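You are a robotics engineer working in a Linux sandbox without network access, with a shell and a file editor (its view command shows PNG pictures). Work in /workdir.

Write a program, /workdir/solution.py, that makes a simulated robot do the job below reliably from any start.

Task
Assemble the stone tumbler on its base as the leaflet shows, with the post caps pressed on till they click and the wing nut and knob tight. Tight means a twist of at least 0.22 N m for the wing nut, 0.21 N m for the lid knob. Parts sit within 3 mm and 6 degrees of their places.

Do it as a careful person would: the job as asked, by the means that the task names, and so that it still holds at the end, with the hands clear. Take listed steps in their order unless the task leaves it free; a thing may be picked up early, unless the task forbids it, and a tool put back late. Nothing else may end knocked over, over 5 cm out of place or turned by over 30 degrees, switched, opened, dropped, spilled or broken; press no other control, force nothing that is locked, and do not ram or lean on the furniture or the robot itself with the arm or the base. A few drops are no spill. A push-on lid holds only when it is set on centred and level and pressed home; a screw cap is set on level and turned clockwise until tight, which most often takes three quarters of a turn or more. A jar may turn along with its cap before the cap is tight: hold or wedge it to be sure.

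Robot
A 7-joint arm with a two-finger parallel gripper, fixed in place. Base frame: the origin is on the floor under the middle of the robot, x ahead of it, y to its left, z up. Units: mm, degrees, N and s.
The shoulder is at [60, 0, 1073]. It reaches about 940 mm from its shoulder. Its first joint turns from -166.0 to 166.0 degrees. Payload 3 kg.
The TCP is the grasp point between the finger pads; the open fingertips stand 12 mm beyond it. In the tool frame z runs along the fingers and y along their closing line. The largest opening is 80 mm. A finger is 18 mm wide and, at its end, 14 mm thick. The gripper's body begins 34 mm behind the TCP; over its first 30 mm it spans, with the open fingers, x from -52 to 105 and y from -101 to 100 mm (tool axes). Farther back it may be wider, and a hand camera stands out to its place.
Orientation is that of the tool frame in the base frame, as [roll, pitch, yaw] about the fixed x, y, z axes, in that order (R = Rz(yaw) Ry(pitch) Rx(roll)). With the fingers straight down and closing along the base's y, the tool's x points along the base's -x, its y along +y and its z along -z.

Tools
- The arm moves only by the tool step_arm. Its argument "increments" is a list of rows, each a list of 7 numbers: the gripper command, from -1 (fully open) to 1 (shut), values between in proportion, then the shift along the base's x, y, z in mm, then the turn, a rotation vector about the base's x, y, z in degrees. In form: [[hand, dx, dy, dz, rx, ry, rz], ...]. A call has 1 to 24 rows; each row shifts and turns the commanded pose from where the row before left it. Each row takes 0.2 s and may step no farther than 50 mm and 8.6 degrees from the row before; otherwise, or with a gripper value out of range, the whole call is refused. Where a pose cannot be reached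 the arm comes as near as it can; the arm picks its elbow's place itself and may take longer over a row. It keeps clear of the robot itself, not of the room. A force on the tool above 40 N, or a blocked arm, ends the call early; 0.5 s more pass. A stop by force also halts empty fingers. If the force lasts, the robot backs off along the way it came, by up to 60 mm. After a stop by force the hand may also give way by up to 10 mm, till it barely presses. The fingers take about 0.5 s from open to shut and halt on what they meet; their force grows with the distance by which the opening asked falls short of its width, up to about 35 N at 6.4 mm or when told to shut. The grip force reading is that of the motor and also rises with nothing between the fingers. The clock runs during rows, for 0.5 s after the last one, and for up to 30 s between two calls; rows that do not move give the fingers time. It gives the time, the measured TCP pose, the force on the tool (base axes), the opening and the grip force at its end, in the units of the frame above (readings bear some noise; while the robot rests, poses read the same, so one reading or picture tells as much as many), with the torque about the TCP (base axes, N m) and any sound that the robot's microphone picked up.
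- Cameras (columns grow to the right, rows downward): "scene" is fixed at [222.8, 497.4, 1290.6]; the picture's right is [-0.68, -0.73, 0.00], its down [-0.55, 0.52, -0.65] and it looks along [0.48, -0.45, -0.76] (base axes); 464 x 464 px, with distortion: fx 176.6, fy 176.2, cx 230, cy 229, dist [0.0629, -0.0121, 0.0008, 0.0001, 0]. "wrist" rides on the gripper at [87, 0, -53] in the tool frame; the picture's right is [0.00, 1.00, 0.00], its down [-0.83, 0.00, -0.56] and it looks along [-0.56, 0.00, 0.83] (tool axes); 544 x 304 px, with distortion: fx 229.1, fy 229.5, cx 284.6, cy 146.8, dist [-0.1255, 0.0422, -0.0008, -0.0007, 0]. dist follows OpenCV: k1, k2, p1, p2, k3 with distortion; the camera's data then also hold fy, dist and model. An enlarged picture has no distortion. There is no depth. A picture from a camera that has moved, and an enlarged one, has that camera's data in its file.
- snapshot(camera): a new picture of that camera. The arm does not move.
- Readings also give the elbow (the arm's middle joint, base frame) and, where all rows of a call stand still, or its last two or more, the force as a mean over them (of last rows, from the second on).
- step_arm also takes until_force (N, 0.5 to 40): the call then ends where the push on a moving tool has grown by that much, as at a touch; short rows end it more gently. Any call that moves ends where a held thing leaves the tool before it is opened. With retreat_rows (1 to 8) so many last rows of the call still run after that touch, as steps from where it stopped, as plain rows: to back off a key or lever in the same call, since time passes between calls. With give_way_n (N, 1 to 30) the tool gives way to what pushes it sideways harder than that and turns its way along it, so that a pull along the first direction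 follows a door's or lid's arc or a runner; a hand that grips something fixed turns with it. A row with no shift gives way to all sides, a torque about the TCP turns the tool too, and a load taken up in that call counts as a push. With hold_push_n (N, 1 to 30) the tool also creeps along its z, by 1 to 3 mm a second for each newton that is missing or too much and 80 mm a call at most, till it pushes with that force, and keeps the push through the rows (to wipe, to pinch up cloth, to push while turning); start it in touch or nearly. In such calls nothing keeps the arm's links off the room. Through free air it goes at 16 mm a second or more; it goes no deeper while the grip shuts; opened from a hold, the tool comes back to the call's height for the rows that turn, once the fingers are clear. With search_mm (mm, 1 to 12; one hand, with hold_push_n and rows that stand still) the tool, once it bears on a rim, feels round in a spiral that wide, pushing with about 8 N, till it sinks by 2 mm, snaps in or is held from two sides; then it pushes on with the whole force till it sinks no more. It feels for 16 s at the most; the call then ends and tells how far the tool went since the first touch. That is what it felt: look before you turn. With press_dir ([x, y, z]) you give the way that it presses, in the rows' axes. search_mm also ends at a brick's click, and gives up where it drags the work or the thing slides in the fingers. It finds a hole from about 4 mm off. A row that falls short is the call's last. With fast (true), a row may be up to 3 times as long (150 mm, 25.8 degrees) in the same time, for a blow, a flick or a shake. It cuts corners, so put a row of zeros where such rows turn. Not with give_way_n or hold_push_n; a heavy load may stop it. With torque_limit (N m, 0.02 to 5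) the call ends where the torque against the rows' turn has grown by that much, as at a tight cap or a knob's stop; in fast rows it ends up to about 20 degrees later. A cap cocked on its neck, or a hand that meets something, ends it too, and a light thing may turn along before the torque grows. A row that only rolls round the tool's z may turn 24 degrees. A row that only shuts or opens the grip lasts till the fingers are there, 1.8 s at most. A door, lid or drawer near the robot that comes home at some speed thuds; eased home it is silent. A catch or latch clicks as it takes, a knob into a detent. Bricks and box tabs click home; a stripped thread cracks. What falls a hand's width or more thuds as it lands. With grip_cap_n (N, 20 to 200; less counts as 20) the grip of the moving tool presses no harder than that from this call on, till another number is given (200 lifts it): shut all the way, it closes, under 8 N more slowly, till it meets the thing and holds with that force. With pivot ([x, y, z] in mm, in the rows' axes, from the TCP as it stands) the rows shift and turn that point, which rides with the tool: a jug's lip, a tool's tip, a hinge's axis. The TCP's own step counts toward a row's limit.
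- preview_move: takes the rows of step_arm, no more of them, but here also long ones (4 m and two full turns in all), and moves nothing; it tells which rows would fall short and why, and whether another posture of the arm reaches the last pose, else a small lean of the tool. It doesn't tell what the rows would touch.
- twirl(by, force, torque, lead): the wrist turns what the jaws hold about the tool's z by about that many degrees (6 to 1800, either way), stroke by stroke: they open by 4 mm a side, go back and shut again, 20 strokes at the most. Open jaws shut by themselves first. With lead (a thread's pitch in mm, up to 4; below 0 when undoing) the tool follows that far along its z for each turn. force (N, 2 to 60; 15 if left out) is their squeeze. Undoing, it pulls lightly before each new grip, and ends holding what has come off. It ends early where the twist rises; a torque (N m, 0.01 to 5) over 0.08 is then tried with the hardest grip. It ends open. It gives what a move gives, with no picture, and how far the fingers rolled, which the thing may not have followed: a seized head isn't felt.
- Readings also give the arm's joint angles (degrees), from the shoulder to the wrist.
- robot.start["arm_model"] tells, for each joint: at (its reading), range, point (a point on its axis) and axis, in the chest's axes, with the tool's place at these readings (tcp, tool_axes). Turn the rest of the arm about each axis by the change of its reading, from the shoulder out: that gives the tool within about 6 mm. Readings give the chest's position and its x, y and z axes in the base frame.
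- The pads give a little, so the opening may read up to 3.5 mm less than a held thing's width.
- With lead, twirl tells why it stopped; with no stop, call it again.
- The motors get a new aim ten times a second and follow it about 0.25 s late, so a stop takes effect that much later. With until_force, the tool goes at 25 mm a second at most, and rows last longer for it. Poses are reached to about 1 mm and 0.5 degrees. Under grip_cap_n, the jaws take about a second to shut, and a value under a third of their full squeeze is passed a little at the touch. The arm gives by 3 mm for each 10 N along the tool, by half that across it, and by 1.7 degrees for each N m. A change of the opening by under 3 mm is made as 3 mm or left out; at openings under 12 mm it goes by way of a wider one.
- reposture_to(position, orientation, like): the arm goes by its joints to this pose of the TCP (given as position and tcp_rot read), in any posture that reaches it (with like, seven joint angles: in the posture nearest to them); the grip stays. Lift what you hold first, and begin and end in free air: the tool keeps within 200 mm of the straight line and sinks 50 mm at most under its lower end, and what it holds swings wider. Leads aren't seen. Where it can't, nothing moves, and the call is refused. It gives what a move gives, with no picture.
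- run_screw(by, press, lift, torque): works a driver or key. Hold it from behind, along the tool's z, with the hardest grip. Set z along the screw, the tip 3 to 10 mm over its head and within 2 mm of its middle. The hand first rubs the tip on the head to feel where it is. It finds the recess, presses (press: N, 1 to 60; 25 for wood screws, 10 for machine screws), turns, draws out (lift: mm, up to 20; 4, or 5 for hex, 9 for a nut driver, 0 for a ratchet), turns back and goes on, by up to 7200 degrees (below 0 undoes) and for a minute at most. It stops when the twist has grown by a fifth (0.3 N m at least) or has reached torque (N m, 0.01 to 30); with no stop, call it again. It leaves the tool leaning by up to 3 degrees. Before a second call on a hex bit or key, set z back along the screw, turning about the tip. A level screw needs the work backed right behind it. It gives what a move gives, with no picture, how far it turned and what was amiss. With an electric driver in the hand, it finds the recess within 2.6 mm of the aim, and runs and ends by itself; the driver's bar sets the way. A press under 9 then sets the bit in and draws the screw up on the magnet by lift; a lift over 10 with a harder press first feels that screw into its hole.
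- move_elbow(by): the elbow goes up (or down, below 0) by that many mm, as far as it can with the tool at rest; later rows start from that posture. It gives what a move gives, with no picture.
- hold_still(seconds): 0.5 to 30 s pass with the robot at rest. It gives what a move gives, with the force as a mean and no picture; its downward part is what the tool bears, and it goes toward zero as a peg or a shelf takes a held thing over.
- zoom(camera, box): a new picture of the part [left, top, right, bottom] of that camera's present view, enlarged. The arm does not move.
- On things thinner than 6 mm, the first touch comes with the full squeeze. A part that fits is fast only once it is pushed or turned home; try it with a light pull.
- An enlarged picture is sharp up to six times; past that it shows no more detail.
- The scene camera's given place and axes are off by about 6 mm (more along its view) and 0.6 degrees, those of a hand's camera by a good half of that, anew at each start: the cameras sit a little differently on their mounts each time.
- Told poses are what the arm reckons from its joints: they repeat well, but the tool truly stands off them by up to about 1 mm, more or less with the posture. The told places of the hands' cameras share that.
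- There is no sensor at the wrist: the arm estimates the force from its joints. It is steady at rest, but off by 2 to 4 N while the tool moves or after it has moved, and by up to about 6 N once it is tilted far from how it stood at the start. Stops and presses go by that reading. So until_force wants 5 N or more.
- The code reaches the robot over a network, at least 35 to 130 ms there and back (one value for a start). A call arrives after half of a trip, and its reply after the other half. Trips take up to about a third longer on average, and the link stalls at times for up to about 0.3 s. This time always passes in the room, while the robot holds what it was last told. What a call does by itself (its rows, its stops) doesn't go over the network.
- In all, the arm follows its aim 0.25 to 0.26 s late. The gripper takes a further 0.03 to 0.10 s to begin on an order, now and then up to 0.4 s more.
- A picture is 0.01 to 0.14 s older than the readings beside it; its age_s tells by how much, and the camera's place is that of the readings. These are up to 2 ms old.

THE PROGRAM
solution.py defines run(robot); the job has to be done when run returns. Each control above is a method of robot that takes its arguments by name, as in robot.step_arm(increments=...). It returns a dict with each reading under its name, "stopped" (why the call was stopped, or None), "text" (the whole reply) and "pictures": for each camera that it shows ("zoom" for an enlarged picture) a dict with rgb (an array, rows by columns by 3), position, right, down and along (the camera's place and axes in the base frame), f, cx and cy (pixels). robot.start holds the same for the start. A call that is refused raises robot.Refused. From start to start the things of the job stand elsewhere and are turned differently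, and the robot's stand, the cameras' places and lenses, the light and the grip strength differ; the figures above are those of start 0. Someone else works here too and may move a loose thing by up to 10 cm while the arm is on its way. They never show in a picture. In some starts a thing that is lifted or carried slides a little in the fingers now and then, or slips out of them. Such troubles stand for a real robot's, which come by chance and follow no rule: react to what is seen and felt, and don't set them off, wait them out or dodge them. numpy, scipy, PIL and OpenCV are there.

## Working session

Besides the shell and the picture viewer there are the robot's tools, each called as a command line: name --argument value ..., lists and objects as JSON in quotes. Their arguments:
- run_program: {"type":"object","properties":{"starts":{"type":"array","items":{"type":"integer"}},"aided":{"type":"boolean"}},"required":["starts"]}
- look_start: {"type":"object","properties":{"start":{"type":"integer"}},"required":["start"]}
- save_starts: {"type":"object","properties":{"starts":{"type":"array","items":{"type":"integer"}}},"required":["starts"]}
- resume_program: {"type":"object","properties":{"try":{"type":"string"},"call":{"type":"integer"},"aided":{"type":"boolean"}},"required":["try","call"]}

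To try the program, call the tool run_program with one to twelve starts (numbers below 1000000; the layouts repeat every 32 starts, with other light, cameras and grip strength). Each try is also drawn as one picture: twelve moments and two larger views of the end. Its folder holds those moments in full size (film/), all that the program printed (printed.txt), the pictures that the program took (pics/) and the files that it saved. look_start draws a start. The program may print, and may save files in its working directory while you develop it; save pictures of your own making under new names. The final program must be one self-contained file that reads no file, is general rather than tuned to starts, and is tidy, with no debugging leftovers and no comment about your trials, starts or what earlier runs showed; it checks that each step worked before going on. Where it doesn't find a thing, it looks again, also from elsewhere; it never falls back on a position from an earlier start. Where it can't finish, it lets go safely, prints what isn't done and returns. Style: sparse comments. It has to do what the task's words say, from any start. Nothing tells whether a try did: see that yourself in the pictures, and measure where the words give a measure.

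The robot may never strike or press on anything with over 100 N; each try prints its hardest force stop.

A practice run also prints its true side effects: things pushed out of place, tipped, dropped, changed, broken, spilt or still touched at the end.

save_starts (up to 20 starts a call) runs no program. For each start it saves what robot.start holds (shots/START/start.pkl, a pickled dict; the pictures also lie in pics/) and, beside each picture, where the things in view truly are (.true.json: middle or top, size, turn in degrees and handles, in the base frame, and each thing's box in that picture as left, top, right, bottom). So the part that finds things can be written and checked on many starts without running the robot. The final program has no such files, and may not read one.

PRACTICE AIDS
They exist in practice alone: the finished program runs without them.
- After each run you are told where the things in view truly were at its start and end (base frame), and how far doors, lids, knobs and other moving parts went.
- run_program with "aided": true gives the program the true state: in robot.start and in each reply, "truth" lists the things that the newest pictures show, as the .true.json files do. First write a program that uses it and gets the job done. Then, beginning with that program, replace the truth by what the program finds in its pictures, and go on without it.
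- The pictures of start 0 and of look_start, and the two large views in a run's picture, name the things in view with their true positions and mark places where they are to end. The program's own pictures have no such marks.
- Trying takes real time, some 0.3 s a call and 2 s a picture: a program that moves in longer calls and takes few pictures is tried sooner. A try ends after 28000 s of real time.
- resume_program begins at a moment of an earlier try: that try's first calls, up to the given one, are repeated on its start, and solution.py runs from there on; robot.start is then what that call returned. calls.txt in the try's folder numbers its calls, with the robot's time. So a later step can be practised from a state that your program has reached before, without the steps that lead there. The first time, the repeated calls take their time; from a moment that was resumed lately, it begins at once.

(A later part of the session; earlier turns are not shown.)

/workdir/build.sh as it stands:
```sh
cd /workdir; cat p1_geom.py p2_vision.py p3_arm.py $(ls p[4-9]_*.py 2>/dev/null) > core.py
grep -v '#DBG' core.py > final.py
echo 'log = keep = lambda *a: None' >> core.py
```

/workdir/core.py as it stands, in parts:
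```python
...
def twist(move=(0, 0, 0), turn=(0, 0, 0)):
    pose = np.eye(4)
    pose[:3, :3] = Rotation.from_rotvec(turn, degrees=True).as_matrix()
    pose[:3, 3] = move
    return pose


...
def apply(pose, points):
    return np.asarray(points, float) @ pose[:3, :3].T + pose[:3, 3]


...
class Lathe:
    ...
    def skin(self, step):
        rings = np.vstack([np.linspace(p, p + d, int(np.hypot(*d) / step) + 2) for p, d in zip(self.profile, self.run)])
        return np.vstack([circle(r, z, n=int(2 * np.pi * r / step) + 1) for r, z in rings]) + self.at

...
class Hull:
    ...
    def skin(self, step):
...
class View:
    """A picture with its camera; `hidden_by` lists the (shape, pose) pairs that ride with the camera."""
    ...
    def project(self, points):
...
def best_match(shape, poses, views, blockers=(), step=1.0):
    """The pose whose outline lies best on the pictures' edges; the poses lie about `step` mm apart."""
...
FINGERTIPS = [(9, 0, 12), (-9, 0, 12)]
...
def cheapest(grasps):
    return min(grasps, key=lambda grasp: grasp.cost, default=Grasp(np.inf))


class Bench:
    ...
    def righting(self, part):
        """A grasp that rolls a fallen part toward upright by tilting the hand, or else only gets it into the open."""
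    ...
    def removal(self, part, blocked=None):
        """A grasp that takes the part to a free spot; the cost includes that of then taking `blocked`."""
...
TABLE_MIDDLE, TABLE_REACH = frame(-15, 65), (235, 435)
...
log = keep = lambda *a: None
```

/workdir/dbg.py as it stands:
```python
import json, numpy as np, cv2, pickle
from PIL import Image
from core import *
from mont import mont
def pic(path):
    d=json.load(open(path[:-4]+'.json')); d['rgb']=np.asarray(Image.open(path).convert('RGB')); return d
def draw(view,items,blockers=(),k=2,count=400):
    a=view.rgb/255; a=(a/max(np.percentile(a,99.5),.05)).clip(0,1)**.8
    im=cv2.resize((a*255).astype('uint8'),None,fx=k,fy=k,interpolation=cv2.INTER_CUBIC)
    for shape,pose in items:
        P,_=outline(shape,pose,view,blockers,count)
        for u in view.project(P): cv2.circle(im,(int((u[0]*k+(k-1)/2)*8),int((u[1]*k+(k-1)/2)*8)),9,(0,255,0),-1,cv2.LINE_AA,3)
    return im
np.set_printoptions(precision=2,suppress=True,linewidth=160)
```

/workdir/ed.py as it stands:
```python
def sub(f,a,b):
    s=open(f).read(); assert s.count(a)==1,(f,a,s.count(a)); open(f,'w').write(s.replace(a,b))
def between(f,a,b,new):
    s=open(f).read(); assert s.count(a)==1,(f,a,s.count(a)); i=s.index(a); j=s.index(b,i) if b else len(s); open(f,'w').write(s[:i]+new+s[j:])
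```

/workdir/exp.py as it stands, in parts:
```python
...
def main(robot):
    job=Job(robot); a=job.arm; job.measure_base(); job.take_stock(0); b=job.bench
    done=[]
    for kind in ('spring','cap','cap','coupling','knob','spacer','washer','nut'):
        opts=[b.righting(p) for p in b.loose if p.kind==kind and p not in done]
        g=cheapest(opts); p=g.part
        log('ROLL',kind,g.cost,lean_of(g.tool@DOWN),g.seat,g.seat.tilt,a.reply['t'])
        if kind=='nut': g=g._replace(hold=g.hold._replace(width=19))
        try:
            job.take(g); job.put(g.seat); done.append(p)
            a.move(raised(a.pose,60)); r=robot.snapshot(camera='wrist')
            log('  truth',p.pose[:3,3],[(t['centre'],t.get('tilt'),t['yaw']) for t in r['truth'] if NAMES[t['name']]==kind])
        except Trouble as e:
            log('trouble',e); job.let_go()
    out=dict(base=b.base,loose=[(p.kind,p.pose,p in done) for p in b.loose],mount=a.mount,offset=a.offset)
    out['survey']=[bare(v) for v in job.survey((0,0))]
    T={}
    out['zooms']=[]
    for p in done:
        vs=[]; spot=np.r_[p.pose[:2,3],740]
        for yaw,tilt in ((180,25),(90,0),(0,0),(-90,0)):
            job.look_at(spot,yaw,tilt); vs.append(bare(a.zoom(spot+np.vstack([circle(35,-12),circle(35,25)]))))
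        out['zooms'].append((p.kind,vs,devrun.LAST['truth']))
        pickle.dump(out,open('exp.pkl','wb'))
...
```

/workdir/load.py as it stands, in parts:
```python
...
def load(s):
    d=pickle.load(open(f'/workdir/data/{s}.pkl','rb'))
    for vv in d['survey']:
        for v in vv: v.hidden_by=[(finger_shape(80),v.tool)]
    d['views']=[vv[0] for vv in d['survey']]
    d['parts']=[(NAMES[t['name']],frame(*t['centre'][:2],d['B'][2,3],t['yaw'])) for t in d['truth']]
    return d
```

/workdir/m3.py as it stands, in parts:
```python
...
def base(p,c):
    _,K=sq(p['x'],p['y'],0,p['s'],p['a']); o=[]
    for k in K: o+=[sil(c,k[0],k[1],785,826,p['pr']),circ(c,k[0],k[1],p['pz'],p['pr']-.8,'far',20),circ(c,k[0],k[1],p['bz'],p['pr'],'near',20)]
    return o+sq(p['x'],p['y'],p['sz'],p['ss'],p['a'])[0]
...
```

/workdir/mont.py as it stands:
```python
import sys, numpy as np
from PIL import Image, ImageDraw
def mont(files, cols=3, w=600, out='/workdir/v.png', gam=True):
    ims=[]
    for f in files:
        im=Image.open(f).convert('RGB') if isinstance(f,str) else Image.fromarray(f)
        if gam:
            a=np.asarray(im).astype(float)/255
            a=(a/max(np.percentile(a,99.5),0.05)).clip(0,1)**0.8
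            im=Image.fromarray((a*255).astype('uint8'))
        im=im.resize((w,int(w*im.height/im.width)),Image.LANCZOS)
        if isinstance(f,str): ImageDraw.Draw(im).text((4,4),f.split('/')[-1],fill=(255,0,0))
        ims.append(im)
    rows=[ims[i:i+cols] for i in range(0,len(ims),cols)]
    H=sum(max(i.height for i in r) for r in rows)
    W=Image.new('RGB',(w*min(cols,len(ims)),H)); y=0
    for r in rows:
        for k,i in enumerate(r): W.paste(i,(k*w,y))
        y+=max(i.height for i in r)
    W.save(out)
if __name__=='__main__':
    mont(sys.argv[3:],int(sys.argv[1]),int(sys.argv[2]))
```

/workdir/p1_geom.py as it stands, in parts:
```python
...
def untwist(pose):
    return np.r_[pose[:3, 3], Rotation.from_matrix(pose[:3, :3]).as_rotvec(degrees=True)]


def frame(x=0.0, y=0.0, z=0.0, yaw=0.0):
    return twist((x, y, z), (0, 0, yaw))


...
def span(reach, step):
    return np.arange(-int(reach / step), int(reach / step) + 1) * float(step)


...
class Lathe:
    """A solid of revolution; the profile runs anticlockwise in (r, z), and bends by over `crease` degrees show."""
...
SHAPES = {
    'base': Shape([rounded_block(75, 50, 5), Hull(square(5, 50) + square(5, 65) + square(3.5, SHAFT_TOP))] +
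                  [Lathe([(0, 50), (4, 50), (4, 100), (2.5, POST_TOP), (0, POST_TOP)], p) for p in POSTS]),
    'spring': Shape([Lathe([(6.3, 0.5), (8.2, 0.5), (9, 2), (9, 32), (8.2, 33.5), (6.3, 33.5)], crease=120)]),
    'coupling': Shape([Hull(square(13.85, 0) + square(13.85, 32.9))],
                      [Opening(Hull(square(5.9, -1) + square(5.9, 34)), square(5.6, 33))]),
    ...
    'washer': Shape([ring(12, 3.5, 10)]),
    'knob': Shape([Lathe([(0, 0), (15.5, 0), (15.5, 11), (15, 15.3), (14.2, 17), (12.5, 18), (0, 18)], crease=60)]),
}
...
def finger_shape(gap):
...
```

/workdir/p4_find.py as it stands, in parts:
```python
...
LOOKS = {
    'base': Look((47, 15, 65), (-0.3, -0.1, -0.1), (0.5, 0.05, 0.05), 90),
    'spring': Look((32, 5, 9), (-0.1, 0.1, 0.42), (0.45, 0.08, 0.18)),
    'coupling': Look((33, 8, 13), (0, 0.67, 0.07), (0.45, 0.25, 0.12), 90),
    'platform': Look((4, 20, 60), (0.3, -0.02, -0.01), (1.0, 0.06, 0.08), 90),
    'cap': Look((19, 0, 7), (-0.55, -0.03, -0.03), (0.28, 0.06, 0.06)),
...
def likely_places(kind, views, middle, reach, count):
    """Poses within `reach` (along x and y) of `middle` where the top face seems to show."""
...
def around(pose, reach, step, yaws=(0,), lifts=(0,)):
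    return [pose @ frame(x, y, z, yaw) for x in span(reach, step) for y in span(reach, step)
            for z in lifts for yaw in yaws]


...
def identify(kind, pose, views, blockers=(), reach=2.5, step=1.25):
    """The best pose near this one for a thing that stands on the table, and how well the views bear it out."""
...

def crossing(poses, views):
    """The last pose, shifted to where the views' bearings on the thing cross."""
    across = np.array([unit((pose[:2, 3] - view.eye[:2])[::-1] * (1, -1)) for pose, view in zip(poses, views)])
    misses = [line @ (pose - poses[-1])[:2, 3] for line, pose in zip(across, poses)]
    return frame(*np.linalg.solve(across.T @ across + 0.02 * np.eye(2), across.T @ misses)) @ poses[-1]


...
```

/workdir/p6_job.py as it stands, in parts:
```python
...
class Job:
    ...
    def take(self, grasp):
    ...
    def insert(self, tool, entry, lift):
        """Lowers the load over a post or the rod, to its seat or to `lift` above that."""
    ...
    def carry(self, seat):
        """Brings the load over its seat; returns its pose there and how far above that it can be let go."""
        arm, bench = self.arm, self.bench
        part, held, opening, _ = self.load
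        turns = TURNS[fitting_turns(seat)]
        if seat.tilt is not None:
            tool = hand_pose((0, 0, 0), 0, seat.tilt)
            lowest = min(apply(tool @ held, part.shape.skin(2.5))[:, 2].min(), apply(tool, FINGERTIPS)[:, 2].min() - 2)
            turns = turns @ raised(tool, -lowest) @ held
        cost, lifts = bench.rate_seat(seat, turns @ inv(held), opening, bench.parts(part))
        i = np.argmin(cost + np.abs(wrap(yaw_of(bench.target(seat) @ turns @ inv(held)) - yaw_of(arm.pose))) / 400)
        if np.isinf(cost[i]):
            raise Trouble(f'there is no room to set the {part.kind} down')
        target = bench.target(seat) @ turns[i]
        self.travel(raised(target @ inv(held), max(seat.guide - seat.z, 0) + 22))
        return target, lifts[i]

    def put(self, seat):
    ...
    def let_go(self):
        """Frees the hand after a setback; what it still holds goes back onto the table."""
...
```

```bash
cd /workdir; grep -v '#' runs/038_start3/log.txt | sed -n '20,80p' | cut -c1-260; tail -30 runs/038_start3/calls.txt | tr '\n' ';'
```

```text
found cap [ 455.66 -308.68  -45.02] 0.56
found bowl [891.5  -52.69 -45.02] 0.53
found platform [ 540.94 -429.45   41.89] 0.52
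found nut [628.11 -44.46 -30.02] 0.33
ROLL spring 0.28 45.00 spring@[-141. -206.] TABLE -30 73.10
  sight spring [0.75 2.4  0.  ] 0.90 0.74 0.54
  sight spring [-1.13 -0.66  0.  ] 0.86 0.65 0.71
  crossing [-0.49 -0.06]
  gap 18.60 [-0.08 -0.15  2.34]
  held [ 0.   -0.07  1.17 -0.   -0.   -0.  ] 0.73 0.52
  held [-0.    0.08  0.25  0.    0.    0.  ] 0.67 0.56
  slid 1.14
  put spring@[-141. -206.] TABLE lift 0.00 at [ 1.69 -1.43  0.04  0.05 -0.17  0.05] [-0.37  1.73  5.3 ]
  truth [ 433.03 -189.79  743.4 ] [([569.0, -122.0, 747.0], 0, -164.0), ([806.0, -255.0, 747.0], 0, -153.0), ([567.0, -305.0, 747.0], 0, 158.0), ([446.0, -202.0, 739.0], 90, -144.0)]
ROLL cap 0.00 45.00 cap@[ -61. -326.] TABLE -30 138.60
  sight cap [-0.32 -0.14 -0.  ] 0.94 0.97 0.95
  sight cap [ 1.31 -0.22 -0.  ] 0.95 0.99 0.96
  crossing [-0.57  0.01]
  gap 17.10 [-0.81  0.37  1.64]
  held [ 0.    0.05  0.49 -0.   -0.   -0.  ] 0.79 0.77
  held [ 0.    0.03  0.13 -0.   -0.   -0.  ] 0.84 0.78
  slid 0.47
   ! 75 step_arm stopped in row 5: the force on the tool passed its limit at 40 N (the readings are from after the stop); the commanded pose is now the measured one  [413.9, -344.9, 745.4] []
  touch 1.20 [ 0.2   0.41 -0.53]
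  put cap@[ -61. -326.] TABLE lift 0.00 at [-1.19 -1.14 -0.86 -0.06 -0.07  0.24] [-1.   0.8  2.3]
  truth [ 430.28 -343.52  743.56] [([591.0, 33.0, 740.0], 0, 59.0), ([686.0, -295.0, 740.0], 0, 109.0), ([466.0, -142.0, 740.0], 0, 72.0), ([422.0, -344.0, 739.0], 87, 89.0)]
ROLL cap 0.00 45.00 cap@[-211.  -66.] TABLE -30 172.40
  sight cap [0.56 0.03 0.  ] 0.90 0.95 0.94
  sight cap [-0.4   0.87 -0.  ] 0.95 0.93 0.96
  crossing [-0.77 -0.04]
  gap 17.40 [ 0.2  -0.82  2.09]
  held [ 0.   -0.04  0.64  0.   -0.   -0.  ] 0.70 0.65
  held [ 0.    0.02  0.15 -0.   -0.   -0.  ] 0.93 0.62
  slid 0.62
   ! 94 step_arm stopped in row 5: the force on the tool passed its limit at 40 N (the readings are from after the stop); the commanded pose is now the measured one  [491.7, -56.2, 745.2] []
  touch 1.00 [ 0.2  -0.37 -1.  ]
  put cap@[-211.  -66.] TABLE lift 0.00 at [-0.22 -2.   -0.1   0.08 -0.1  -0.38] [0.4 0.7 1.3]
  truth [501.69 -41.39 743.78] [([591.0, 33.0, 740.0], 0, 59.0), ([686.0, -295.0, 740.0], 0, 109.0), ([496.0, -52.0, 739.0], 87, 139.0), ([422.0, -344.0, 739.0], 87, 89.0)]
Traceback (most recent call last):
  File "/workdir/devrun.py", line 30, in run
    try: (main or core.run)(Spy(robot))
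         ~~~~~~~~~~~~~~~~~~^^^^^^^^^^^^
  File "/workdir/exp.py", line 13, in main
    log('ROLL',kind,g.cost,lean_of(g.tool@DOWN),g.seat,g.seat.tilt,a.reply['t'])
                                   ~~~~~~^~~~~
ValueError: matmul: Input operand 0 does not have enough dimensions (has 0, gufunc core with signature (n?,k),(k,m?)->(n?,m?) requires 1)

real 166 {'zoom': [23, 13.9], 'step_arm': [62, 89.39999999999999], 'snapshot': [12, 7.199999999999999]}
68 158.2 s step_arm;69 159.6 s step_arm;70 159.8 s zoom;71 165.4 s step_arm;72 166.3 s step_arm;73 166.4 s zoom;74 168.2 s step_arm;75 169.8 s step_arm;76 171.0 s step_arm;77 172.4 s step_arm;78 172.5 s snapshot;79 176.9 s step_arm;80 182.1 s step_arm;81 182.3 s zoom;82 187.6 s step_arm;83 187.8 s zoom;84 189.1 s step_arm;85 191.6 s step_arm;86 192.6 s step_arm;87 194.0 s step_arm;88 194.1 s zoom;89 199.7 s step_arm;90 200.9 s step_arm;91 201.1 s zoom;92 204.5 s step_arm;93 206.2 s step_arm;94 207.8 s step_arm;95 209.2 s step_arm;96 210.6 s step_arm;97 210.8 s snapshot;
```

```bash
cd /workdir; cat > /tmp/e.py <<'E'
import sys; sys.path.insert(0,'/workdir')
from ed import *
f='p6_job.py'
sub(f,'''            lowest = min(apply(tool @ held, part.shape.skin(2.5))[:, 2].min(), apply(tool, FINGERTIPS)[:, 2].min() - 2)
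''','''            lowest = np.vstack([apply(tool @ held, part.shape.skin(2.5)), apply(tool, FINGERTIPS) - (0, 0, 1)])[:, 2].min()
''')
sub(f,"        return target, lifts[i]\n","        return target, lifts[i] + 1.5 * (seat.tilt is not None)\n")
sub('exp.py',"        g=cheapest(opts); p=g.part\n","""        g=cheapest(opts); p=g.part
        if g.cost>9:
            p=[p for p in b.loose if p.kind==kind and p not in done][0]; g=b.removal(p); log('move',kind,g.cost)
            if g.cost>30: continue
            try: job.take(g); job.put(g.seat)
            except Trouble as e: log('trouble',e); job.let_go(); continue
            g=b.righting(p)
            if g.cost>9: continue
""")
E
python3 /tmp/e.py; sh build.sh
```

```text
(no output)
```

run_program --starts '[9]' --aided true

```text
start 9: the program ran to its end; ended at 623 s after 299 calls; force stops 0; side effects: none; picture: runs/039_start9/film.png
truly, at the start (base frame, mm): drive coupling middle [295.0, 412.0, 746.0], turned -101.0 degrees; coil spring middle [415.0, 452.0, 747.0], turned -10.0 degrees; coil spring middle [471.0, 518.0, 747.0], turned 24.0 degrees; coil spring middle [429.0, 645.0, 747.0], turned -152.0 degrees; coil spring middle [319.0, 297.0, 747.0], turned -78.0 degrees; bowl platform middle [573.0, 447.0, 794.0], turned -34.0 degrees; bowl cushion middle [399.0, 725.0, 735.0], turned -145.0 degrees; tumbler bowl middle [191.0, 837.0, 767.0], turned -119.0 degrees; steel spacer middle [261.0, 369.0, 735.0], turned -36.0 degrees; bowl lid middle [39.0, 679.0, 744.0], turned 24.0 degrees; nylon washer middle [429.0, 293.0, 735.0], turned 35.0 degrees; post cap middle [128.0, 568.0, 740.0], turned -145.0 degrees; post cap middle [194.0, 476.0, 740.0], turned 28.0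 degrees; post cap middle [350.0, 438.0, 740.0], turned 127.0 degrees; post cap middle [293.0, 334.0, 740.0], turned -93.0 degrees; wing nut middle [452.0, 356.0, 739.0], turned 85.0 degrees
truly, at the end (base frame, mm): drive coupling middle [97.0, 532.0, 744.0], turned 84.0 degrees; coil spring middle [415.0, 452.0, 747.0], turned -10.0 degrees; coil spring middle [471.0, 518.0, 747.0], turned 24.0 degrees; coil spring middle [429.0, 645.0, 747.0], turned -152.0 degrees; coil spring middle [434.0, 224.0, 739.0], turned -116.0 degrees; bowl platform middle [573.0, 447.0, 794.0], turned -34.0 degrees; bowl cushion middle [399.0, 725.0, 735.0], turned -145.0 degrees; tumbler bowl middle [191.0, 837.0, 767.0], turned -119.0 degrees; steel spacer middle [157.0, 479.0, 744.0], turned 13.0 degrees; bowl lid middle [39.0, 679.0, 744.0], turned 24.0 degrees; nylon washer middle [413.0, 299.0, 742.0], turned 7.0 degrees; post cap middle [199.0, 425.0, 739.0], turned -161.0 degrees; post cap middle [351.0, 323.0, 739.0], turned 60.0 degrees; post cap middle [350.0, 438.0, 740.0], turned 127.0 degrees; post cap middle [293.0, 334.0, 740.0], turned -93.0 degrees; wing nut middle [432.0, 406.0, 739.0], turned 89.0 degrees
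```

```bash
cd /workdir; grep -E 'ROLL|truth|!|trouble|move|gap|put' runs/039_start9/log.txt | cut -c1-230; cat > /tmp/a.py <<'E'
import sys; sys.path.insert(0,'/workdir')
from dbg import *
d=pickle.load(open('runs/039_start9/exp.pkl','rb'))
rows=[]
for kind,vs,truth in d['zooms']:
    r=[]
    for v in vs:
        a=v.rgb/255; a=(a/max(np.percentile(a,99.5),.05)).clip(0,1)**.8
        r.append(cv2.resize((a*255).astype('uint8')[:,100:444] if a.shape[1]>400 else (a*255).astype('uint8'),(250,220)))
    rows.append(np.hstack(r)); print(kind,[v.rgb.shape for v in vs])
n=(len(rows)+1)//2; rows+=[rows[0]*0]*(2*n-len(rows))
Image.fromarray(np.hstack([np.vstack(rows[:n]),np.vstack(rows[n:])])).save('v.png')
E
python3 /tmp/a.py
```

```text
ROLL spring 0.24 45.00 spring@[-181. -326.] TABLE -30 72.60
  gap 18.50 [-1.25 -0.06 -1.06]
  put spring@[-181. -326.] TABLE lift 1.50 at [ 0.49 -1.28  0.5   0.12  0.25 -0.05] [0.24 0.38 0.58]
  truth [453.61 216.11 741.86] [([415.0, 452.0, 747.0], 0, -10.0), ([471.0, 518.0, 747.0], 0, 24.0), ([429.0, 645.0, 747.0], 0, -152.0), ([434.0, 224.0, 739.0], 90, -116.0)]
ROLL cap 0.01 45.00 cap@[-171. -206.] TABLE -30 135.70
  gap 17.30 [1.24 0.6  1.04]
  put cap@[-171. -206.] TABLE lift 1.50 at [-0.58  0.6   0.26 -0.05 -0.31 -0.24] [-0.55 -0.04 -0.49]
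  truth [342.55 323.81 741.45] [([128.0, 568.0, 740.0], 0, -145.0), ([351.0, 323.0, 739.0], 87, 60.0), ([350.0, 438.0, 740.0], 0, 127.0), ([293.0, 334.0, 740.0], 0, -93.0)]
ROLL cap 0.13 45.00 cap@[-211.  -26.] TABLE -30 176.30
  gap 17.30 [-0.52  0.69  1.49]
  put cap@[-211.  -26.] TABLE lift 1.50 at [-0.12 -0.4   0.02  0.02 -0.18 -0.22] [-1.96 -0.33 -0.08]
  truth [195.77 431.04 741.97] [([199.0, 425.0, 739.0], 87, -161.0), ([351.0, 323.0, 739.0], 87, 60.0), ([350.0, 438.0, 740.0], 0, 127.0), ([293.0, 334.0, 740.0], 0, -93.0)]
ROLL coupling 1.02 30.00 coupling@[-200.  135.] TABLE 45 216.50
  gap 27.90 [-3.    2.02  0.3 ]
  put coupling@[-200.  135.] TABLE lift 1.50 at [ 0.29  0.1   0.11  0.11 -0.2  -0.18] [2.01 0.21 0.43]
  truth [ 96.05 517.5  742.93] [([97.0, 532.0, 744.0], 90, 84.0)]
ROLL knob 0.00 45.00 knob@[ -74. -320.] TABLE -30 251.90
  gap 30.90 [ 1.27 -0.53  0.49]
  put knob@[ -74. -320.] TABLE lift 1.50 at [ 0.24  0.8   0.12 -0.06 -0.07 -0.03] [-1.58  1.69  3.57]
  truth [506.67 320.91 744.53] []
ROLL spacer 0.00 45.00 spacer@[-206.   49.] TABLE -30 286.60
  gap 26.70 [0.95 0.71 1.65]
  put spacer@[-206.   49.] TABLE lift 1.50 at [-0.38 -0.36  0.18 -0.17 -0.1  -0.32] [-1.99  0.2   0.19]
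  truth [149.43 489.86 742.91] [([157.0, 479.0, 744.0], 90, 13.0)]
ROLL washer 0.00 45.00 washer@[-148. -263.] TABLE -30 325.90
  gap 22.80 [1.96 0.72 1.03]
  put washer@[-148. -263.] TABLE lift 1.50 at [-0.26  0.24  0.19 -0.31  0.07 -0.03] [-1.5  1.2 -0.4]
  truth [414.78 309.22 741.06] [([413.0, 299.0, 742.0], 90, 7.0)]
ROLL nut 0.00 45.00 nut@[ -78. -213.] TABLE -30 366.40
  gap 18.00 [1.75 0.44 0.79]
  put nut@[ -78. -213.] TABLE lift 1.50 at [ 0.47  0.07 -1.02  0.07 -0.1  -0.07] [-0.86  2.25 -1.  ]
  truth [432.17 396.6  748.5 ] [([432.0, 406.0, 739.0], 0, 89.0)]
spring [(307, 544, 3), (307, 544, 3), (307, 544, 3), (307, 544, 3)]
cap [(307, 544, 3), (307, 544, 3), (307, 544, 3), (307, 544, 3)]
cap [(307, 544, 3), (307, 544, 3), (307, 544, 3), (307, 544, 3)]
coupling [(307, 544, 3), (307, 544, 3), (307, 544, 3), (307, 544, 3)]
knob [(307, 544, 3), (307, 544, 3), (307, 544, 3), (307, 544, 3)]
spacer [(307, 544, 3), (307, 544, 3), (307, 544, 3), (307, 544, 3)]
washer [(307, 544, 3), (307, 544, 3), (307, 544, 3), (307, 544, 3)]
nut [(307, 544, 3), (307, 544, 3), (307, 544, 3), (307, 544, 3)]
```

View /workdir/v.png

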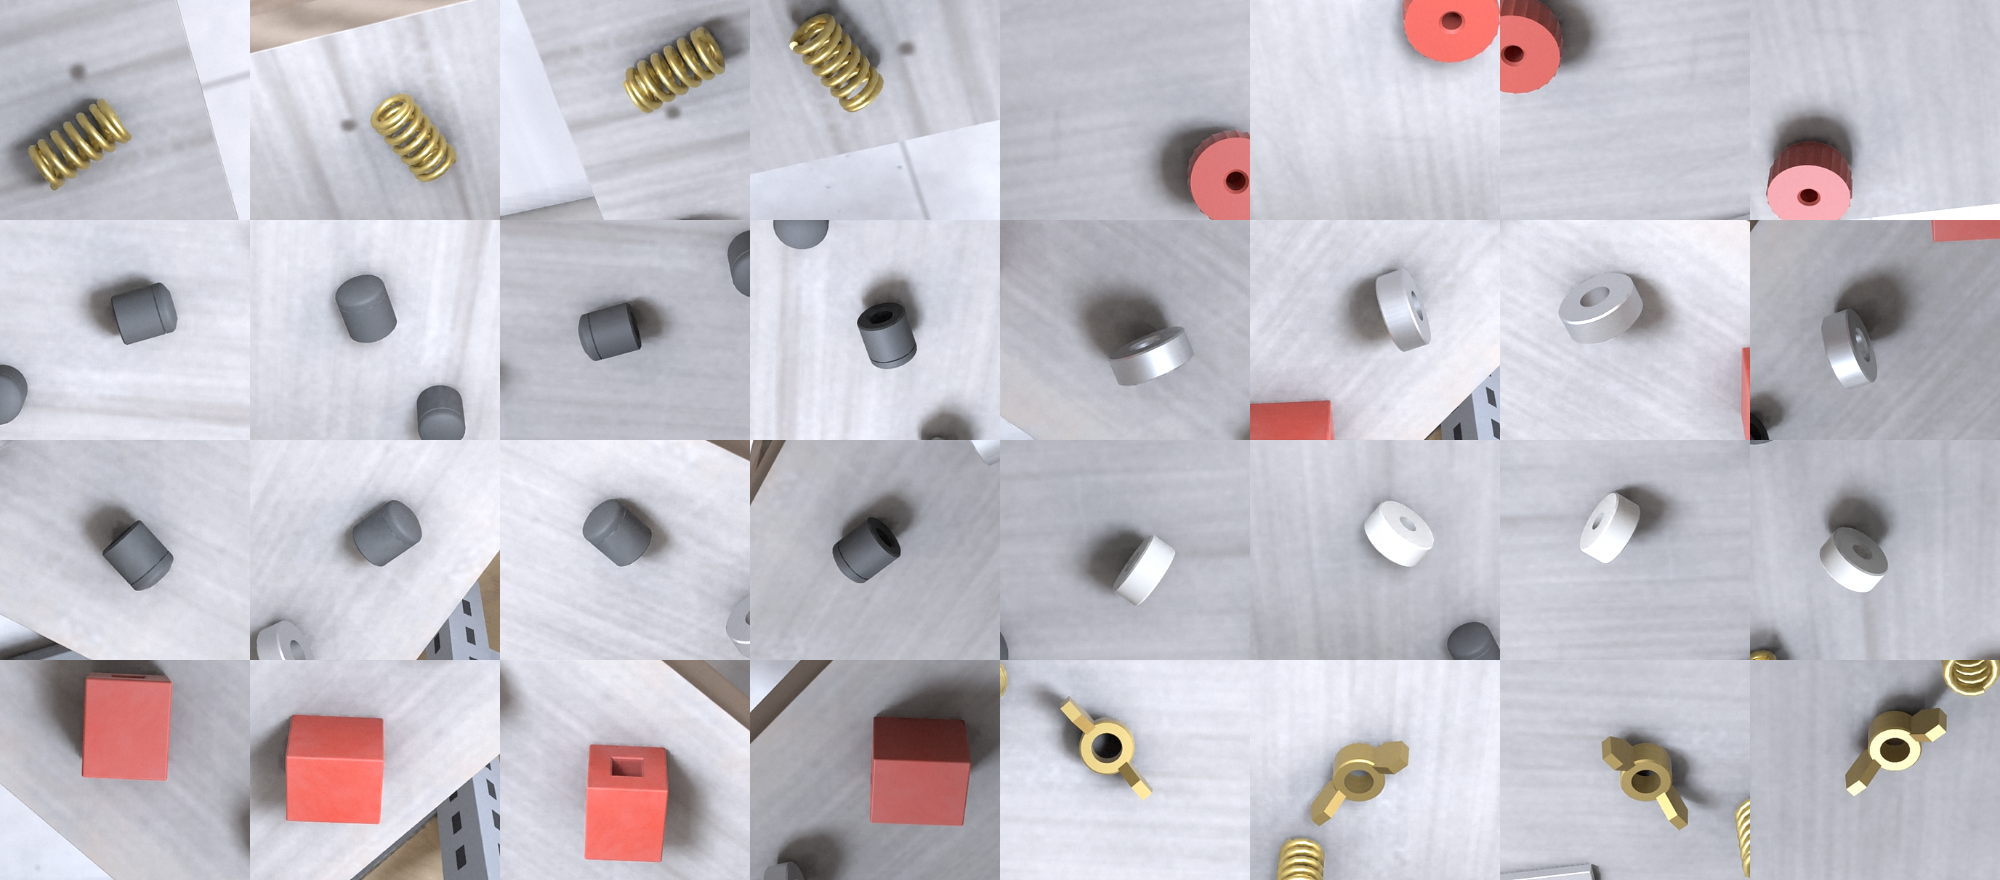

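```bash
cd /workdir; cat > /tmp/e.py <<'E'
import sys; sys.path.insert(0,'/workdir')
from ed import *
sub('p1_geom.py',"Lathe([(0, 0), (15.5, 0), (15.5, 11), (15, 15.3), (14.2, 17), (12.5, 18), (0, 18)], crease=60)","Lathe([(3.3, 0), (15.5, 0), (15.5, 11), (15, 15.3), (14.2, 17), (12.5, 18), (0, 18), (0, 14), (3.3, 14)], crease=60)")
sub('p4_find.py','''def crossing(poses, views):''','''def forms(kind):
    return [form for form in LOOKS if form.split()[-1] == kind]


def attitude(form, place, views, blockers):
    """The best pose of this form anywhere near the place, turned in any way, and its score."""
    shape, period = SHAPES[form], LOOKS[form].period
    rough = sorted((best_match(shape, around(place @ frame(yaw=yaw), 12, 2), views, blockers, 2)
                    for yaw in np.arange(0, period or 1, 15)), key=lambda match: -match[1])
    matches = []
    for pose, _ in rough[:4]:
        for step in (1.0, 0.5):
            pose, score = best_match(shape, around(pose, 3 * step, step, span(9 * step * bool(period), 3 * step)), views, blockers, step)
        matches.append((pose, score))
    return max(matches, key=lambda match: match[1])


def crossing(poses, views):''')
E
python3 /tmp/e.py; sh build.sh; cat > t20.py <<'E'
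from dbg import *
import time,sys
d=pickle.load(open(sys.argv[1],'rb')); ims=[]
blockers=[(SHAPES['base'],d['base'])]
done=[(k,p) for k,p,dn in d['loose'] if dn]
for kind,vs,truth in d['zooms']:
    for v in vs: v.hidden_by=[(finger_shape(80),v.tool)]
    place=min((p for k,p in done if k==kind),key=lambda p:np.linalg.norm(vs[0].project(p[:3,3])-vs[0].size/2))
    c=apply(place,(0,0,SHAPES[kind].skin(6)[:,2].max()/2)); place=frame(*c[:2],d['base'][2,3])
    if kind=='knob': place=frame(528,337,d['base'][2,3]) if len(sys.argv)<3 else place
    for use in ((0,1,2,3),(0,1,3),(0,1)):
        t=time.time(); V=[vs[i] for i in use]; out=[]
        for form in forms(kind):
            pose,score=attitude(form,place,V,blockers); out.append((score,form,pose))
            if LOOKS[form].period==360: out.append((best_match(SHAPES[form],around(pose@frame(yaw=180),2,.5,span(4,2)),V,blockers,.5)[1],'rev',pose))
        print(kind,use,' | '.join(f'{f} {s:.2f}' for s,f,p in out),untwist(max(out,key=lambda o:o[0])[2])[[0,1,5]],f'{time.time()-t:.1f}s')
    s,f,p=max(out,key=lambda o:o[0])
    if f!='rev': ims.append(np.hstack([cv2.resize(draw(v,[(SHAPES[f],p)],blockers)[:,200:888],(250,220),interpolation=cv2.INTER_AREA) for v in vs]))
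n=(len(ims)+1)//2; ims+=[ims[0]*0]*(2*n-len(ims))
Image.fromarray(np.hstack([np.vstack(ims[:n]),np.vstack(ims[n:])])).save('v.png')
print([(t['name'],t['centre']) for t in truth])
E
python3 t20.py runs/039_start9/exp.pkl
```

```text
spring (0, 1, 2, 3) spring 0.21 | lying spring 0.59 [433.82 224.09 154.5 ] 5.6s
spring (0, 1, 3) spring 0.21 | lying spring 0.58 [434.34 223.51 153.  ] 4.2s
spring (0, 1) spring 0.29 | lying spring 0.58 [432.67 224.64 153.  ] 2.9s
cap (0, 1, 2, 3) cap 0.47 | lying cap 0.70 | rev 0.57 | upturned cap 0.32 [350.48 322.65 -25.5 ] 8.6s
cap (0, 1, 3) cap 0.52 | lying cap 0.77 | rev 0.56 | upturned cap 0.36 [350.94 322.45 -24.  ] 6.4s
cap (0, 1) cap 0.53 | lying cap 0.88 | rev 0.54 | upturned cap 0.35 [350.6  322.48 -24.  ] 4.2s
cap (0, 1, 2, 3) cap 0.30 | lying cap 0.64 | rev 0.52 | upturned cap 0.24 [199.38 425.86 -64.5 ] 8.4s
cap (0, 1, 3) cap 0.36 | lying cap 0.65 | rev 0.55 | upturned cap 0.30 [199.58 425.4  -64.5 ] 6.3s
cap (0, 1) cap 0.37 | lying cap 0.74 | rev 0.58 | upturned cap 0.30 [199.06 424.65 -66.  ] 4.5s
coupling (0, 1, 2, 3) coupling 0.42 | lying coupling 0.83 [ 97.38 532.33  84.  ] 8.5s
coupling (0, 1, 3) coupling 0.37 | lying coupling 0.84 [ 97.62 532.31  84.  ] 5.5s
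coupling (0, 1) coupling 0.44 | lying coupling 0.88 [ 97.44 531.83  84.  ] 4.5s
knob (0, 1, 2, 3) knob 0.02 | lying knob 0.03 | rev 0.03 | upturned knob 0.02 [ 514.53  346.82 -135.  ] 9.2s
knob (0, 1, 3) knob 0.03 | lying knob 0.04 | rev 0.04 | upturned knob 0.01 [ 515.61  346.53 -132.  ] 6.3s
knob (0, 1) knob 0.02 | lying knob 0.04 | rev 0.04 | upturned knob 0.02 [ 521.64  340.54 -133.5 ] 4.9s
spacer (0, 1, 2, 3) spacer 0.25 | lying spacer 0.45 [156.04 478.89 102.  ] 5.1s
spacer (0, 1, 3) spacer 0.28 | lying spacer 0.49 [157.11 478.66 102.  ] 4.1s
spacer (0, 1) spacer 0.32 | lying spacer 0.56 [157.12 478.6  103.5 ] 3.0s
washer (0, 1, 2, 3) washer 0.29 | lying washer 0.49 [412.74 299.39  94.5 ] 5.5s
washer (0, 1, 3) washer 0.34 | lying washer 0.57 [413.79 298.97  96.  ] 4.3s
washer (0, 1) washer 0.37 | lying washer 0.58 [412.59 299.04  97.5 ] 3.0s
nut (0, 1, 2, 3) nut 0.42 | lying nut 0.13 | rev 0.10 | upturned nut 0.19 [431.92 405.8   73.5 ] 20.9s
nut (0, 1, 3) nut 0.45 | lying nut 0.16 | rev 0.11 | upturned nut 0.23 [431.85 405.66  73.5 ] 15.2s
nut (0, 1) nut 0.46 | lying nut 0.22 | rev 0.05 | upturned nut 0.31 [431.74 405.33  73.5 ] 10.6s
[('drive coupling', [97.0, 532.0, 744.0]), ('coil spring', [415.0, 452.0, 747.0]), ('coil spring', [471.0, 518.0, 747.0]), ('coil spring', [429.0, 645.0, 747.0]), ('coil spring', [434.0, 224.0, 739.0]), ('bowl platform', [573.0, 447.0, 794.0]), ('bowl cushion', [399.0, 725.0, 735.0]), ('tumbler bowl', [191.0, 837.0, 767.0]), ('steel spacer', [157.0, 479.0, 744.0]), ('bowl lid', [39.0, 679.0, 744.0]), ('nylon washer', [413.0, 299.0, 742.0]), ('post cap', [199.0, 425.0, 739.0]), ('post cap', [351.0, 323.0, 739.0]), ('post cap', [350.0, 438.0, 740.0]), ('post cap', [293.0, 334.0, 740.0]), ('wing nut', [432.0, 406.0, 739.0])]
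```

View /workdir/v.png

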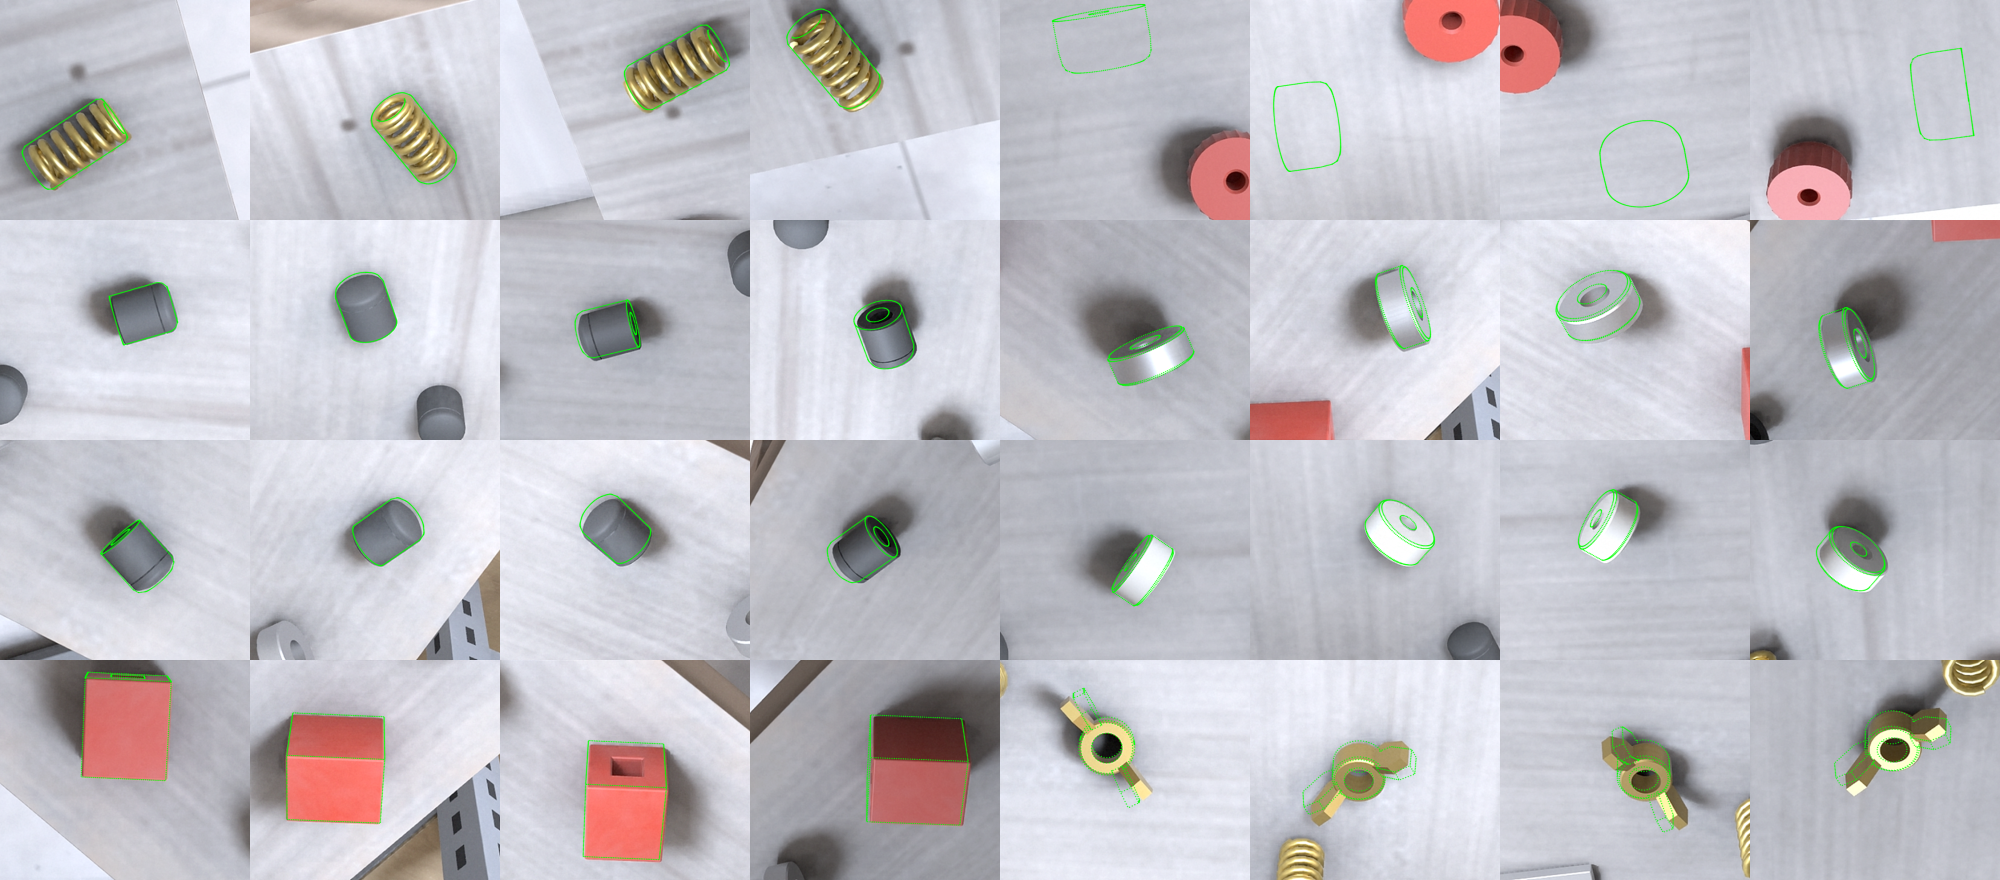

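```bash
cd /workdir; cat > /tmp/e.py <<'E'
import sys; sys.path.insert(0,'/workdir')
from ed import *
between('p4_find.py',"    matches = []\n    for pose, _ in rough[:4]:","def crossing",'''    matches = []
    for pose, _ in rough[:4]:
        poses = around(pose, 2.4, 0.6, span(9 * bool(period), 3))
        each = [best_match(shape, poses, [view], blockers, 0.6) for view in views]
        matches.append((max(each, key=lambda match: match[1])[0], np.mean([score for _, score in each if score] or 0)))
    return max(matches, key=lambda match: match[1])


''')
E
python3 /tmp/e.py; sh build.sh; cat > t21.py <<'E'
from dbg import *
import time,sys,glob
def test(views,base,truth,kinds):
    for kind in kinds:
        for form in forms(kind):
            t=time.time(); out=[]
            for pose,s0 in likely_places(form,views,base@TABLE_MIDDLE,TABLE_REACH,7):
                pose,score,colour=identify(form,pose,views,[(SHAPES['base'],base)])
                near=min(truth,key=lambda q:np.hypot(*(q[1]-pose[:2,3])))
                dist=np.hypot(*(near[1]-pose[:2,3]))
                out.append((score*colour**.5,f"{near[0] if dist<15 else '-'}{dist if dist<15 else 0:.0f}({score:.2f},{colour:.2f})"))
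            print(f'{form:15s} {time.time()-t:.1f}s',' '.join(f'{r:.2f}:{s}' for r,s in sorted(out)[::-1][:6]))
if __name__=='__main__':
    from bases import NAMES
    d=pickle.load(open('runs/039_start9/exp.pkl','rb'))
    for v in d['survey']: v.hidden_by=[(finger_shape(80),v.tool)]
    truth=[(('L' if t['tilt']>45 else '')+NAMES[t['name']],np.array(t['centre'][:2])) for t in d['zooms'][-1][2]]
    p=likely_places('knob',d['survey'],d['base']@TABLE_MIDDLE,TABLE_REACH,3); print([untwist(q)[:2] for q,_ in p])
    truth+=[('Uknob',q[:2,3]) for q,_ in p if np.hypot(*(q[:2,3]-(507,321)))<60]
    test(d['survey'],d['base'],truth,['spring','coupling','cap','spacer','washer','knob','nut'])
E
python3 t21.py; grep '^cal' runs/037_start0/log.txt
```

```text
[array([509.11, 275.87]), array([ 96.79, 529.73]), array([ 94.99, 550.94])]
spring          2.1s 0.73:spring1(0.76,0.93) 0.70:spring0(0.75,0.86) 0.65:spring1(0.72,0.83) 0.31:-0(0.45,0.46) 0.19:-0(0.30,0.40) 0.18:Lspring6(0.31,0.33)
lying spring    2.8s 0.57:Lspring1(0.73,0.61) 0.33:Lspring12(0.51,0.42) 0.25:-0(0.38,0.44) 0.24:spring5(0.33,0.54) 0.16:-0(0.31,0.26) 0.11:-0(0.22,0.25)
coupling        3.2s 0.31:Lcoupling0(0.40,0.63) 0.13:Uknob4(0.27,0.23) 0.11:-0(0.19,0.30) 0.05:-0(0.10,0.20) 0.03:-0(0.08,0.13) 0.03:-0(0.10,0.08)
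lying coupling  3.3s 0.58:Lcoupling1(0.70,0.67) 0.21:Uknob5(0.30,0.49) 0.20:-0(0.26,0.60) 0.04:-0(0.10,0.14) 0.02:-0(0.07,0.14) 0.01:-0(0.10,0.02)
cap             2.4s 0.87:cap0(0.89,0.96) 0.82:cap0(0.83,0.97) 0.67:Lcap2(0.68,0.97) 0.60:Lcap1(0.66,0.82) 0.23:-0(0.26,0.78) 0.18:cushion3(0.31,0.33)
lying cap       3.5s 0.78:Lcap1(0.79,0.97) 0.74:Lcap1(0.77,0.91) 0.65:cap2(0.69,0.88) 0.49:cap2(0.51,0.93) 0.25:-0(0.27,0.84) 0.00:-0(0.56,0.00)
upturned cap    2.5s 0.59:cap0(0.64,0.86) 0.58:cap1(0.60,0.94) 0.44:Lcap2(0.47,0.86) 0.44:Lcap3(0.47,0.88) 0.23:cushion4(0.30,0.59) 0.19:-0(0.19,0.98)
spacer          2.7s 0.27:Lcap4(0.44,0.36) 0.26:Lcap2(0.44,0.34) 0.23:-0(0.27,0.70) 0.22:-0(0.25,0.84) 0.21:-0(0.23,0.85) 0.18:-0(0.20,0.81)
lying spacer    3.1s 0.42:-0(0.47,0.79) 0.41:-0(0.48,0.75) 0.37:-0(0.40,0.84) 0.32:Lwasher2(0.36,0.82) 0.30:-0(0.36,0.70) 0.21:-0(0.22,0.91)
washer          2.7s 0.21:-0(0.30,0.47) 0.20:-0(0.28,0.51) 0.19:-0(0.24,0.64) 0.14:-0(0.17,0.70) 0.12:-0(0.17,0.52) 0.09:-0(0.13,0.48)
lying washer    3.2s 0.50:Lwasher0(0.52,0.91) 0.26:-0(0.34,0.59) 0.16:-0(0.22,0.51) 0.14:-0(0.21,0.42) 0.10:bowl14(0.19,0.27) 0.08:-0(0.13,0.32)
knob            2.1s 0.66:Uknob1(0.74,0.80) 0.34:Lcoupling1(0.38,0.78) 0.30:-0(0.42,0.52) 0.03:-0(0.13,0.04)
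lying knob      3.5s 0.34:Uknob2(0.44,0.60) 0.29:Lcoupling7(0.32,0.84) 0.25:Lcoupling7(0.28,0.77) 0.23:Lcoupling9(0.27,0.77) 0.19:-0(0.28,0.46) 0.19:Lcoupling12(0.20,0.83)
upturned knob   2.0s 0.62:Uknob0(0.73,0.70) 0.32:Lcoupling3(0.36,0.80) 0.16:-0(0.27,0.36)
nut             3.4s 0.50:nut0(0.54,0.85) 0.17:spring3(0.20,0.78) 0.17:Lspring13(0.22,0.58) 0.14:-0(0.22,0.40) 0.10:-0(0.16,0.39) 0.05:-0(0.11,0.20)
lying nut       3.9s 0.23:Lspring9(0.29,0.63) 0.22:-0(0.24,0.81) 0.16:spring1(0.20,0.60) 0.12:Lspring8(0.15,0.66) 0.10:nut5(0.14,0.50) 0.09:-0(0.14,0.44)
upturned nut    3.2s 0.25:spring5(0.28,0.80) 0.25:nut1(0.29,0.72) 0.20:Lspring12(0.29,0.48) 0.16:Lspring9(0.22,0.53) 0.13:spring1(0.16,0.67) 0.10:-0(0.15,0.45)
cal [  1.67   3.1   -3.47   0.26  -0.02  -0.04 597.71 223.98 729.81  -0.16] 3.56 0.84 []
cal [  1.69   3.21  -3.52   0.28  -0.02  -0.05 597.71 223.98 729.88  -0.15] 3.47 0.79 [ 0.48 -0.31  0.01  0.53 -0.33 -0.01]
```

```bash
cd /workdir; cat > /tmp/a.py <<'E'
import sys; sys.path.insert(0,'/workdir')
from t21 import *
import glob
cal=[1.69,3.21,-3.52,0.28,-0.02,-0.05,597.71,223.98,729.88,-0.15]; mount=twist(cal[:3],cal[3:6]); base=frame(*cal[6:])
K=pickle.load(open('runs/037_start0/kept.pkl','rb')); v0=K[0]['view']; bracket=inv(v0.tool)@v0.told
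for lo,hi in ((260,284),(285,306)):
  views=[]
  for f in sorted(glob.glob('runs/037_start0/pics/*_wrist.png')):
    n=int(f.split('/')[-1][:3])
    if lo<n<hi:
        v=View(pic(f),mount); v.tool=v.told@inv(bracket); v.hidden_by=[(finger_shape(80),v.tool)]; views.append(v)
  print(len(views))
  test(views,base,[('Ucap',np.array([393,-115])),('cap',np.array([703,317])),('cap',np.array([380,-7]))],['cap'])
d=pickle.load(open('runs/039_start9/exp.pkl','rb'))
kind,vs,_=d['zooms'][4]
for v in vs: v.hidden_by=[(finger_shape(80),v.tool)]
for f in forms('knob'): print(f,attitude(f,frame(509,276,d['base'][2,3]),vs,[])[1])
kind,vs,_=d['zooms'][7]
for v in vs: v.hidden_by=[(finger_shape(80),v.tool)]
for f in forms('nut'): p,s=attitude(f,frame(432,406,d['base'][2,3]),vs[:3],[]); print(f,s,untwist(p)[5])
for run in ('033_start13','037_start0'):
  K=pickle.load(open(f'runs/{run}/kept.pkl','rb')); T=[k for k in K if k['tag']=='table' and k['kind'] in('cap','knob')]
  for a,b in list(zip(T[::2],T[1::2]))[-3:]:
    vs=[a['view'],b['view']]
    for v in vs: v.hidden_by=[(finger_shape(round(v.gap)),v.tool)]
    print(a['kind'],[(f,round(attitude(f,b['pose'],vs,[])[1],2)) for f in forms(a['kind'])])
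E
python3 /tmp/a.py
```

```text
8
cap             2.2s 0.79:cap2(0.81,0.96) 0.56:cap1(0.69,0.64) 0.30:-0(0.53,0.33) 0.23:-0(0.33,0.49) 0.17:Ucap12(0.69,0.06) 0.09:Ucap1(0.80,0.01)
lying cap       3.4s 0.60:cap1(0.63,0.91) 0.43:cap1(0.51,0.71) 0.19:-0(0.23,0.71) 0.19:-0(0.20,0.96) 0.15:-0(0.25,0.39) 0.14:Ucap3(0.49,0.08)
upturned cap    2.2s 0.71:Ucap1(0.74,0.94) 0.55:cap2(0.57,0.95) 0.43:cap1(0.48,0.79) 0.33:Ucap14(0.57,0.33) 0.21:-0(0.27,0.60) 0.13:-0(0.15,0.70)
6
cap             1.8s 0.71:cap0(0.73,0.95) 0.54:cap0(0.67,0.66) 0.28:-0(0.45,0.39) 0.15:-0(0.25,0.37) 0.11:-0(0.13,0.72) 0.11:Ucap1(0.85,0.02)
lying cap       2.6s 0.53:cap1(0.56,0.92) 0.34:cap0(0.40,0.73) 0.16:-0(0.19,0.75) 0.16:Ucap3(0.60,0.07) 0.15:-0(0.17,0.74) 0.11:-0(0.14,0.67)
upturned cap    1.5s 0.73:Ucap1(0.74,0.95) 0.47:cap3(0.49,0.93) 0.37:cap0(0.44,0.73) 0.36:cap12(0.56,0.42) 0.36:Ucap12(0.62,0.34) 0.13:-0(0.17,0.57)
knob 0.8579852951450797
lying knob 0.5042947312880546
upturned knob 0.8995190693960845
nut 0.7915414826868165 89.99999999999999
lying nut 0.21662808258946686 -33.00000000000004
upturned nut 0.49643907154391115 0.0
cap [('cap', np.float64(0.42)), ('lying cap', np.float64(0.24)), ('upturned cap', np.float64(0.33))]
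cap [('cap', np.float64(0.92)), ('lying cap', np.float64(0.51)), ('upturned cap', np.float64(0.68))]
knob [('knob', np.float64(0.91)), ('lying knob', np.float64(0.47)), ('upturned knob', np.float64(0.68))]
cap [('cap', np.float64(0.94)), ('lying cap', np.float64(0.6)), ('upturned cap', np.float64(0.71))]
cap [('cap', np.float64(0.95)), ('lying cap', np.float64(0.59)), ('upturned cap', np.float64(0.71))]
cap [('cap', np.float64(0.92)), ('lying cap', np.float64(0.45)), ('upturned cap', np.float64(0.65))]
```

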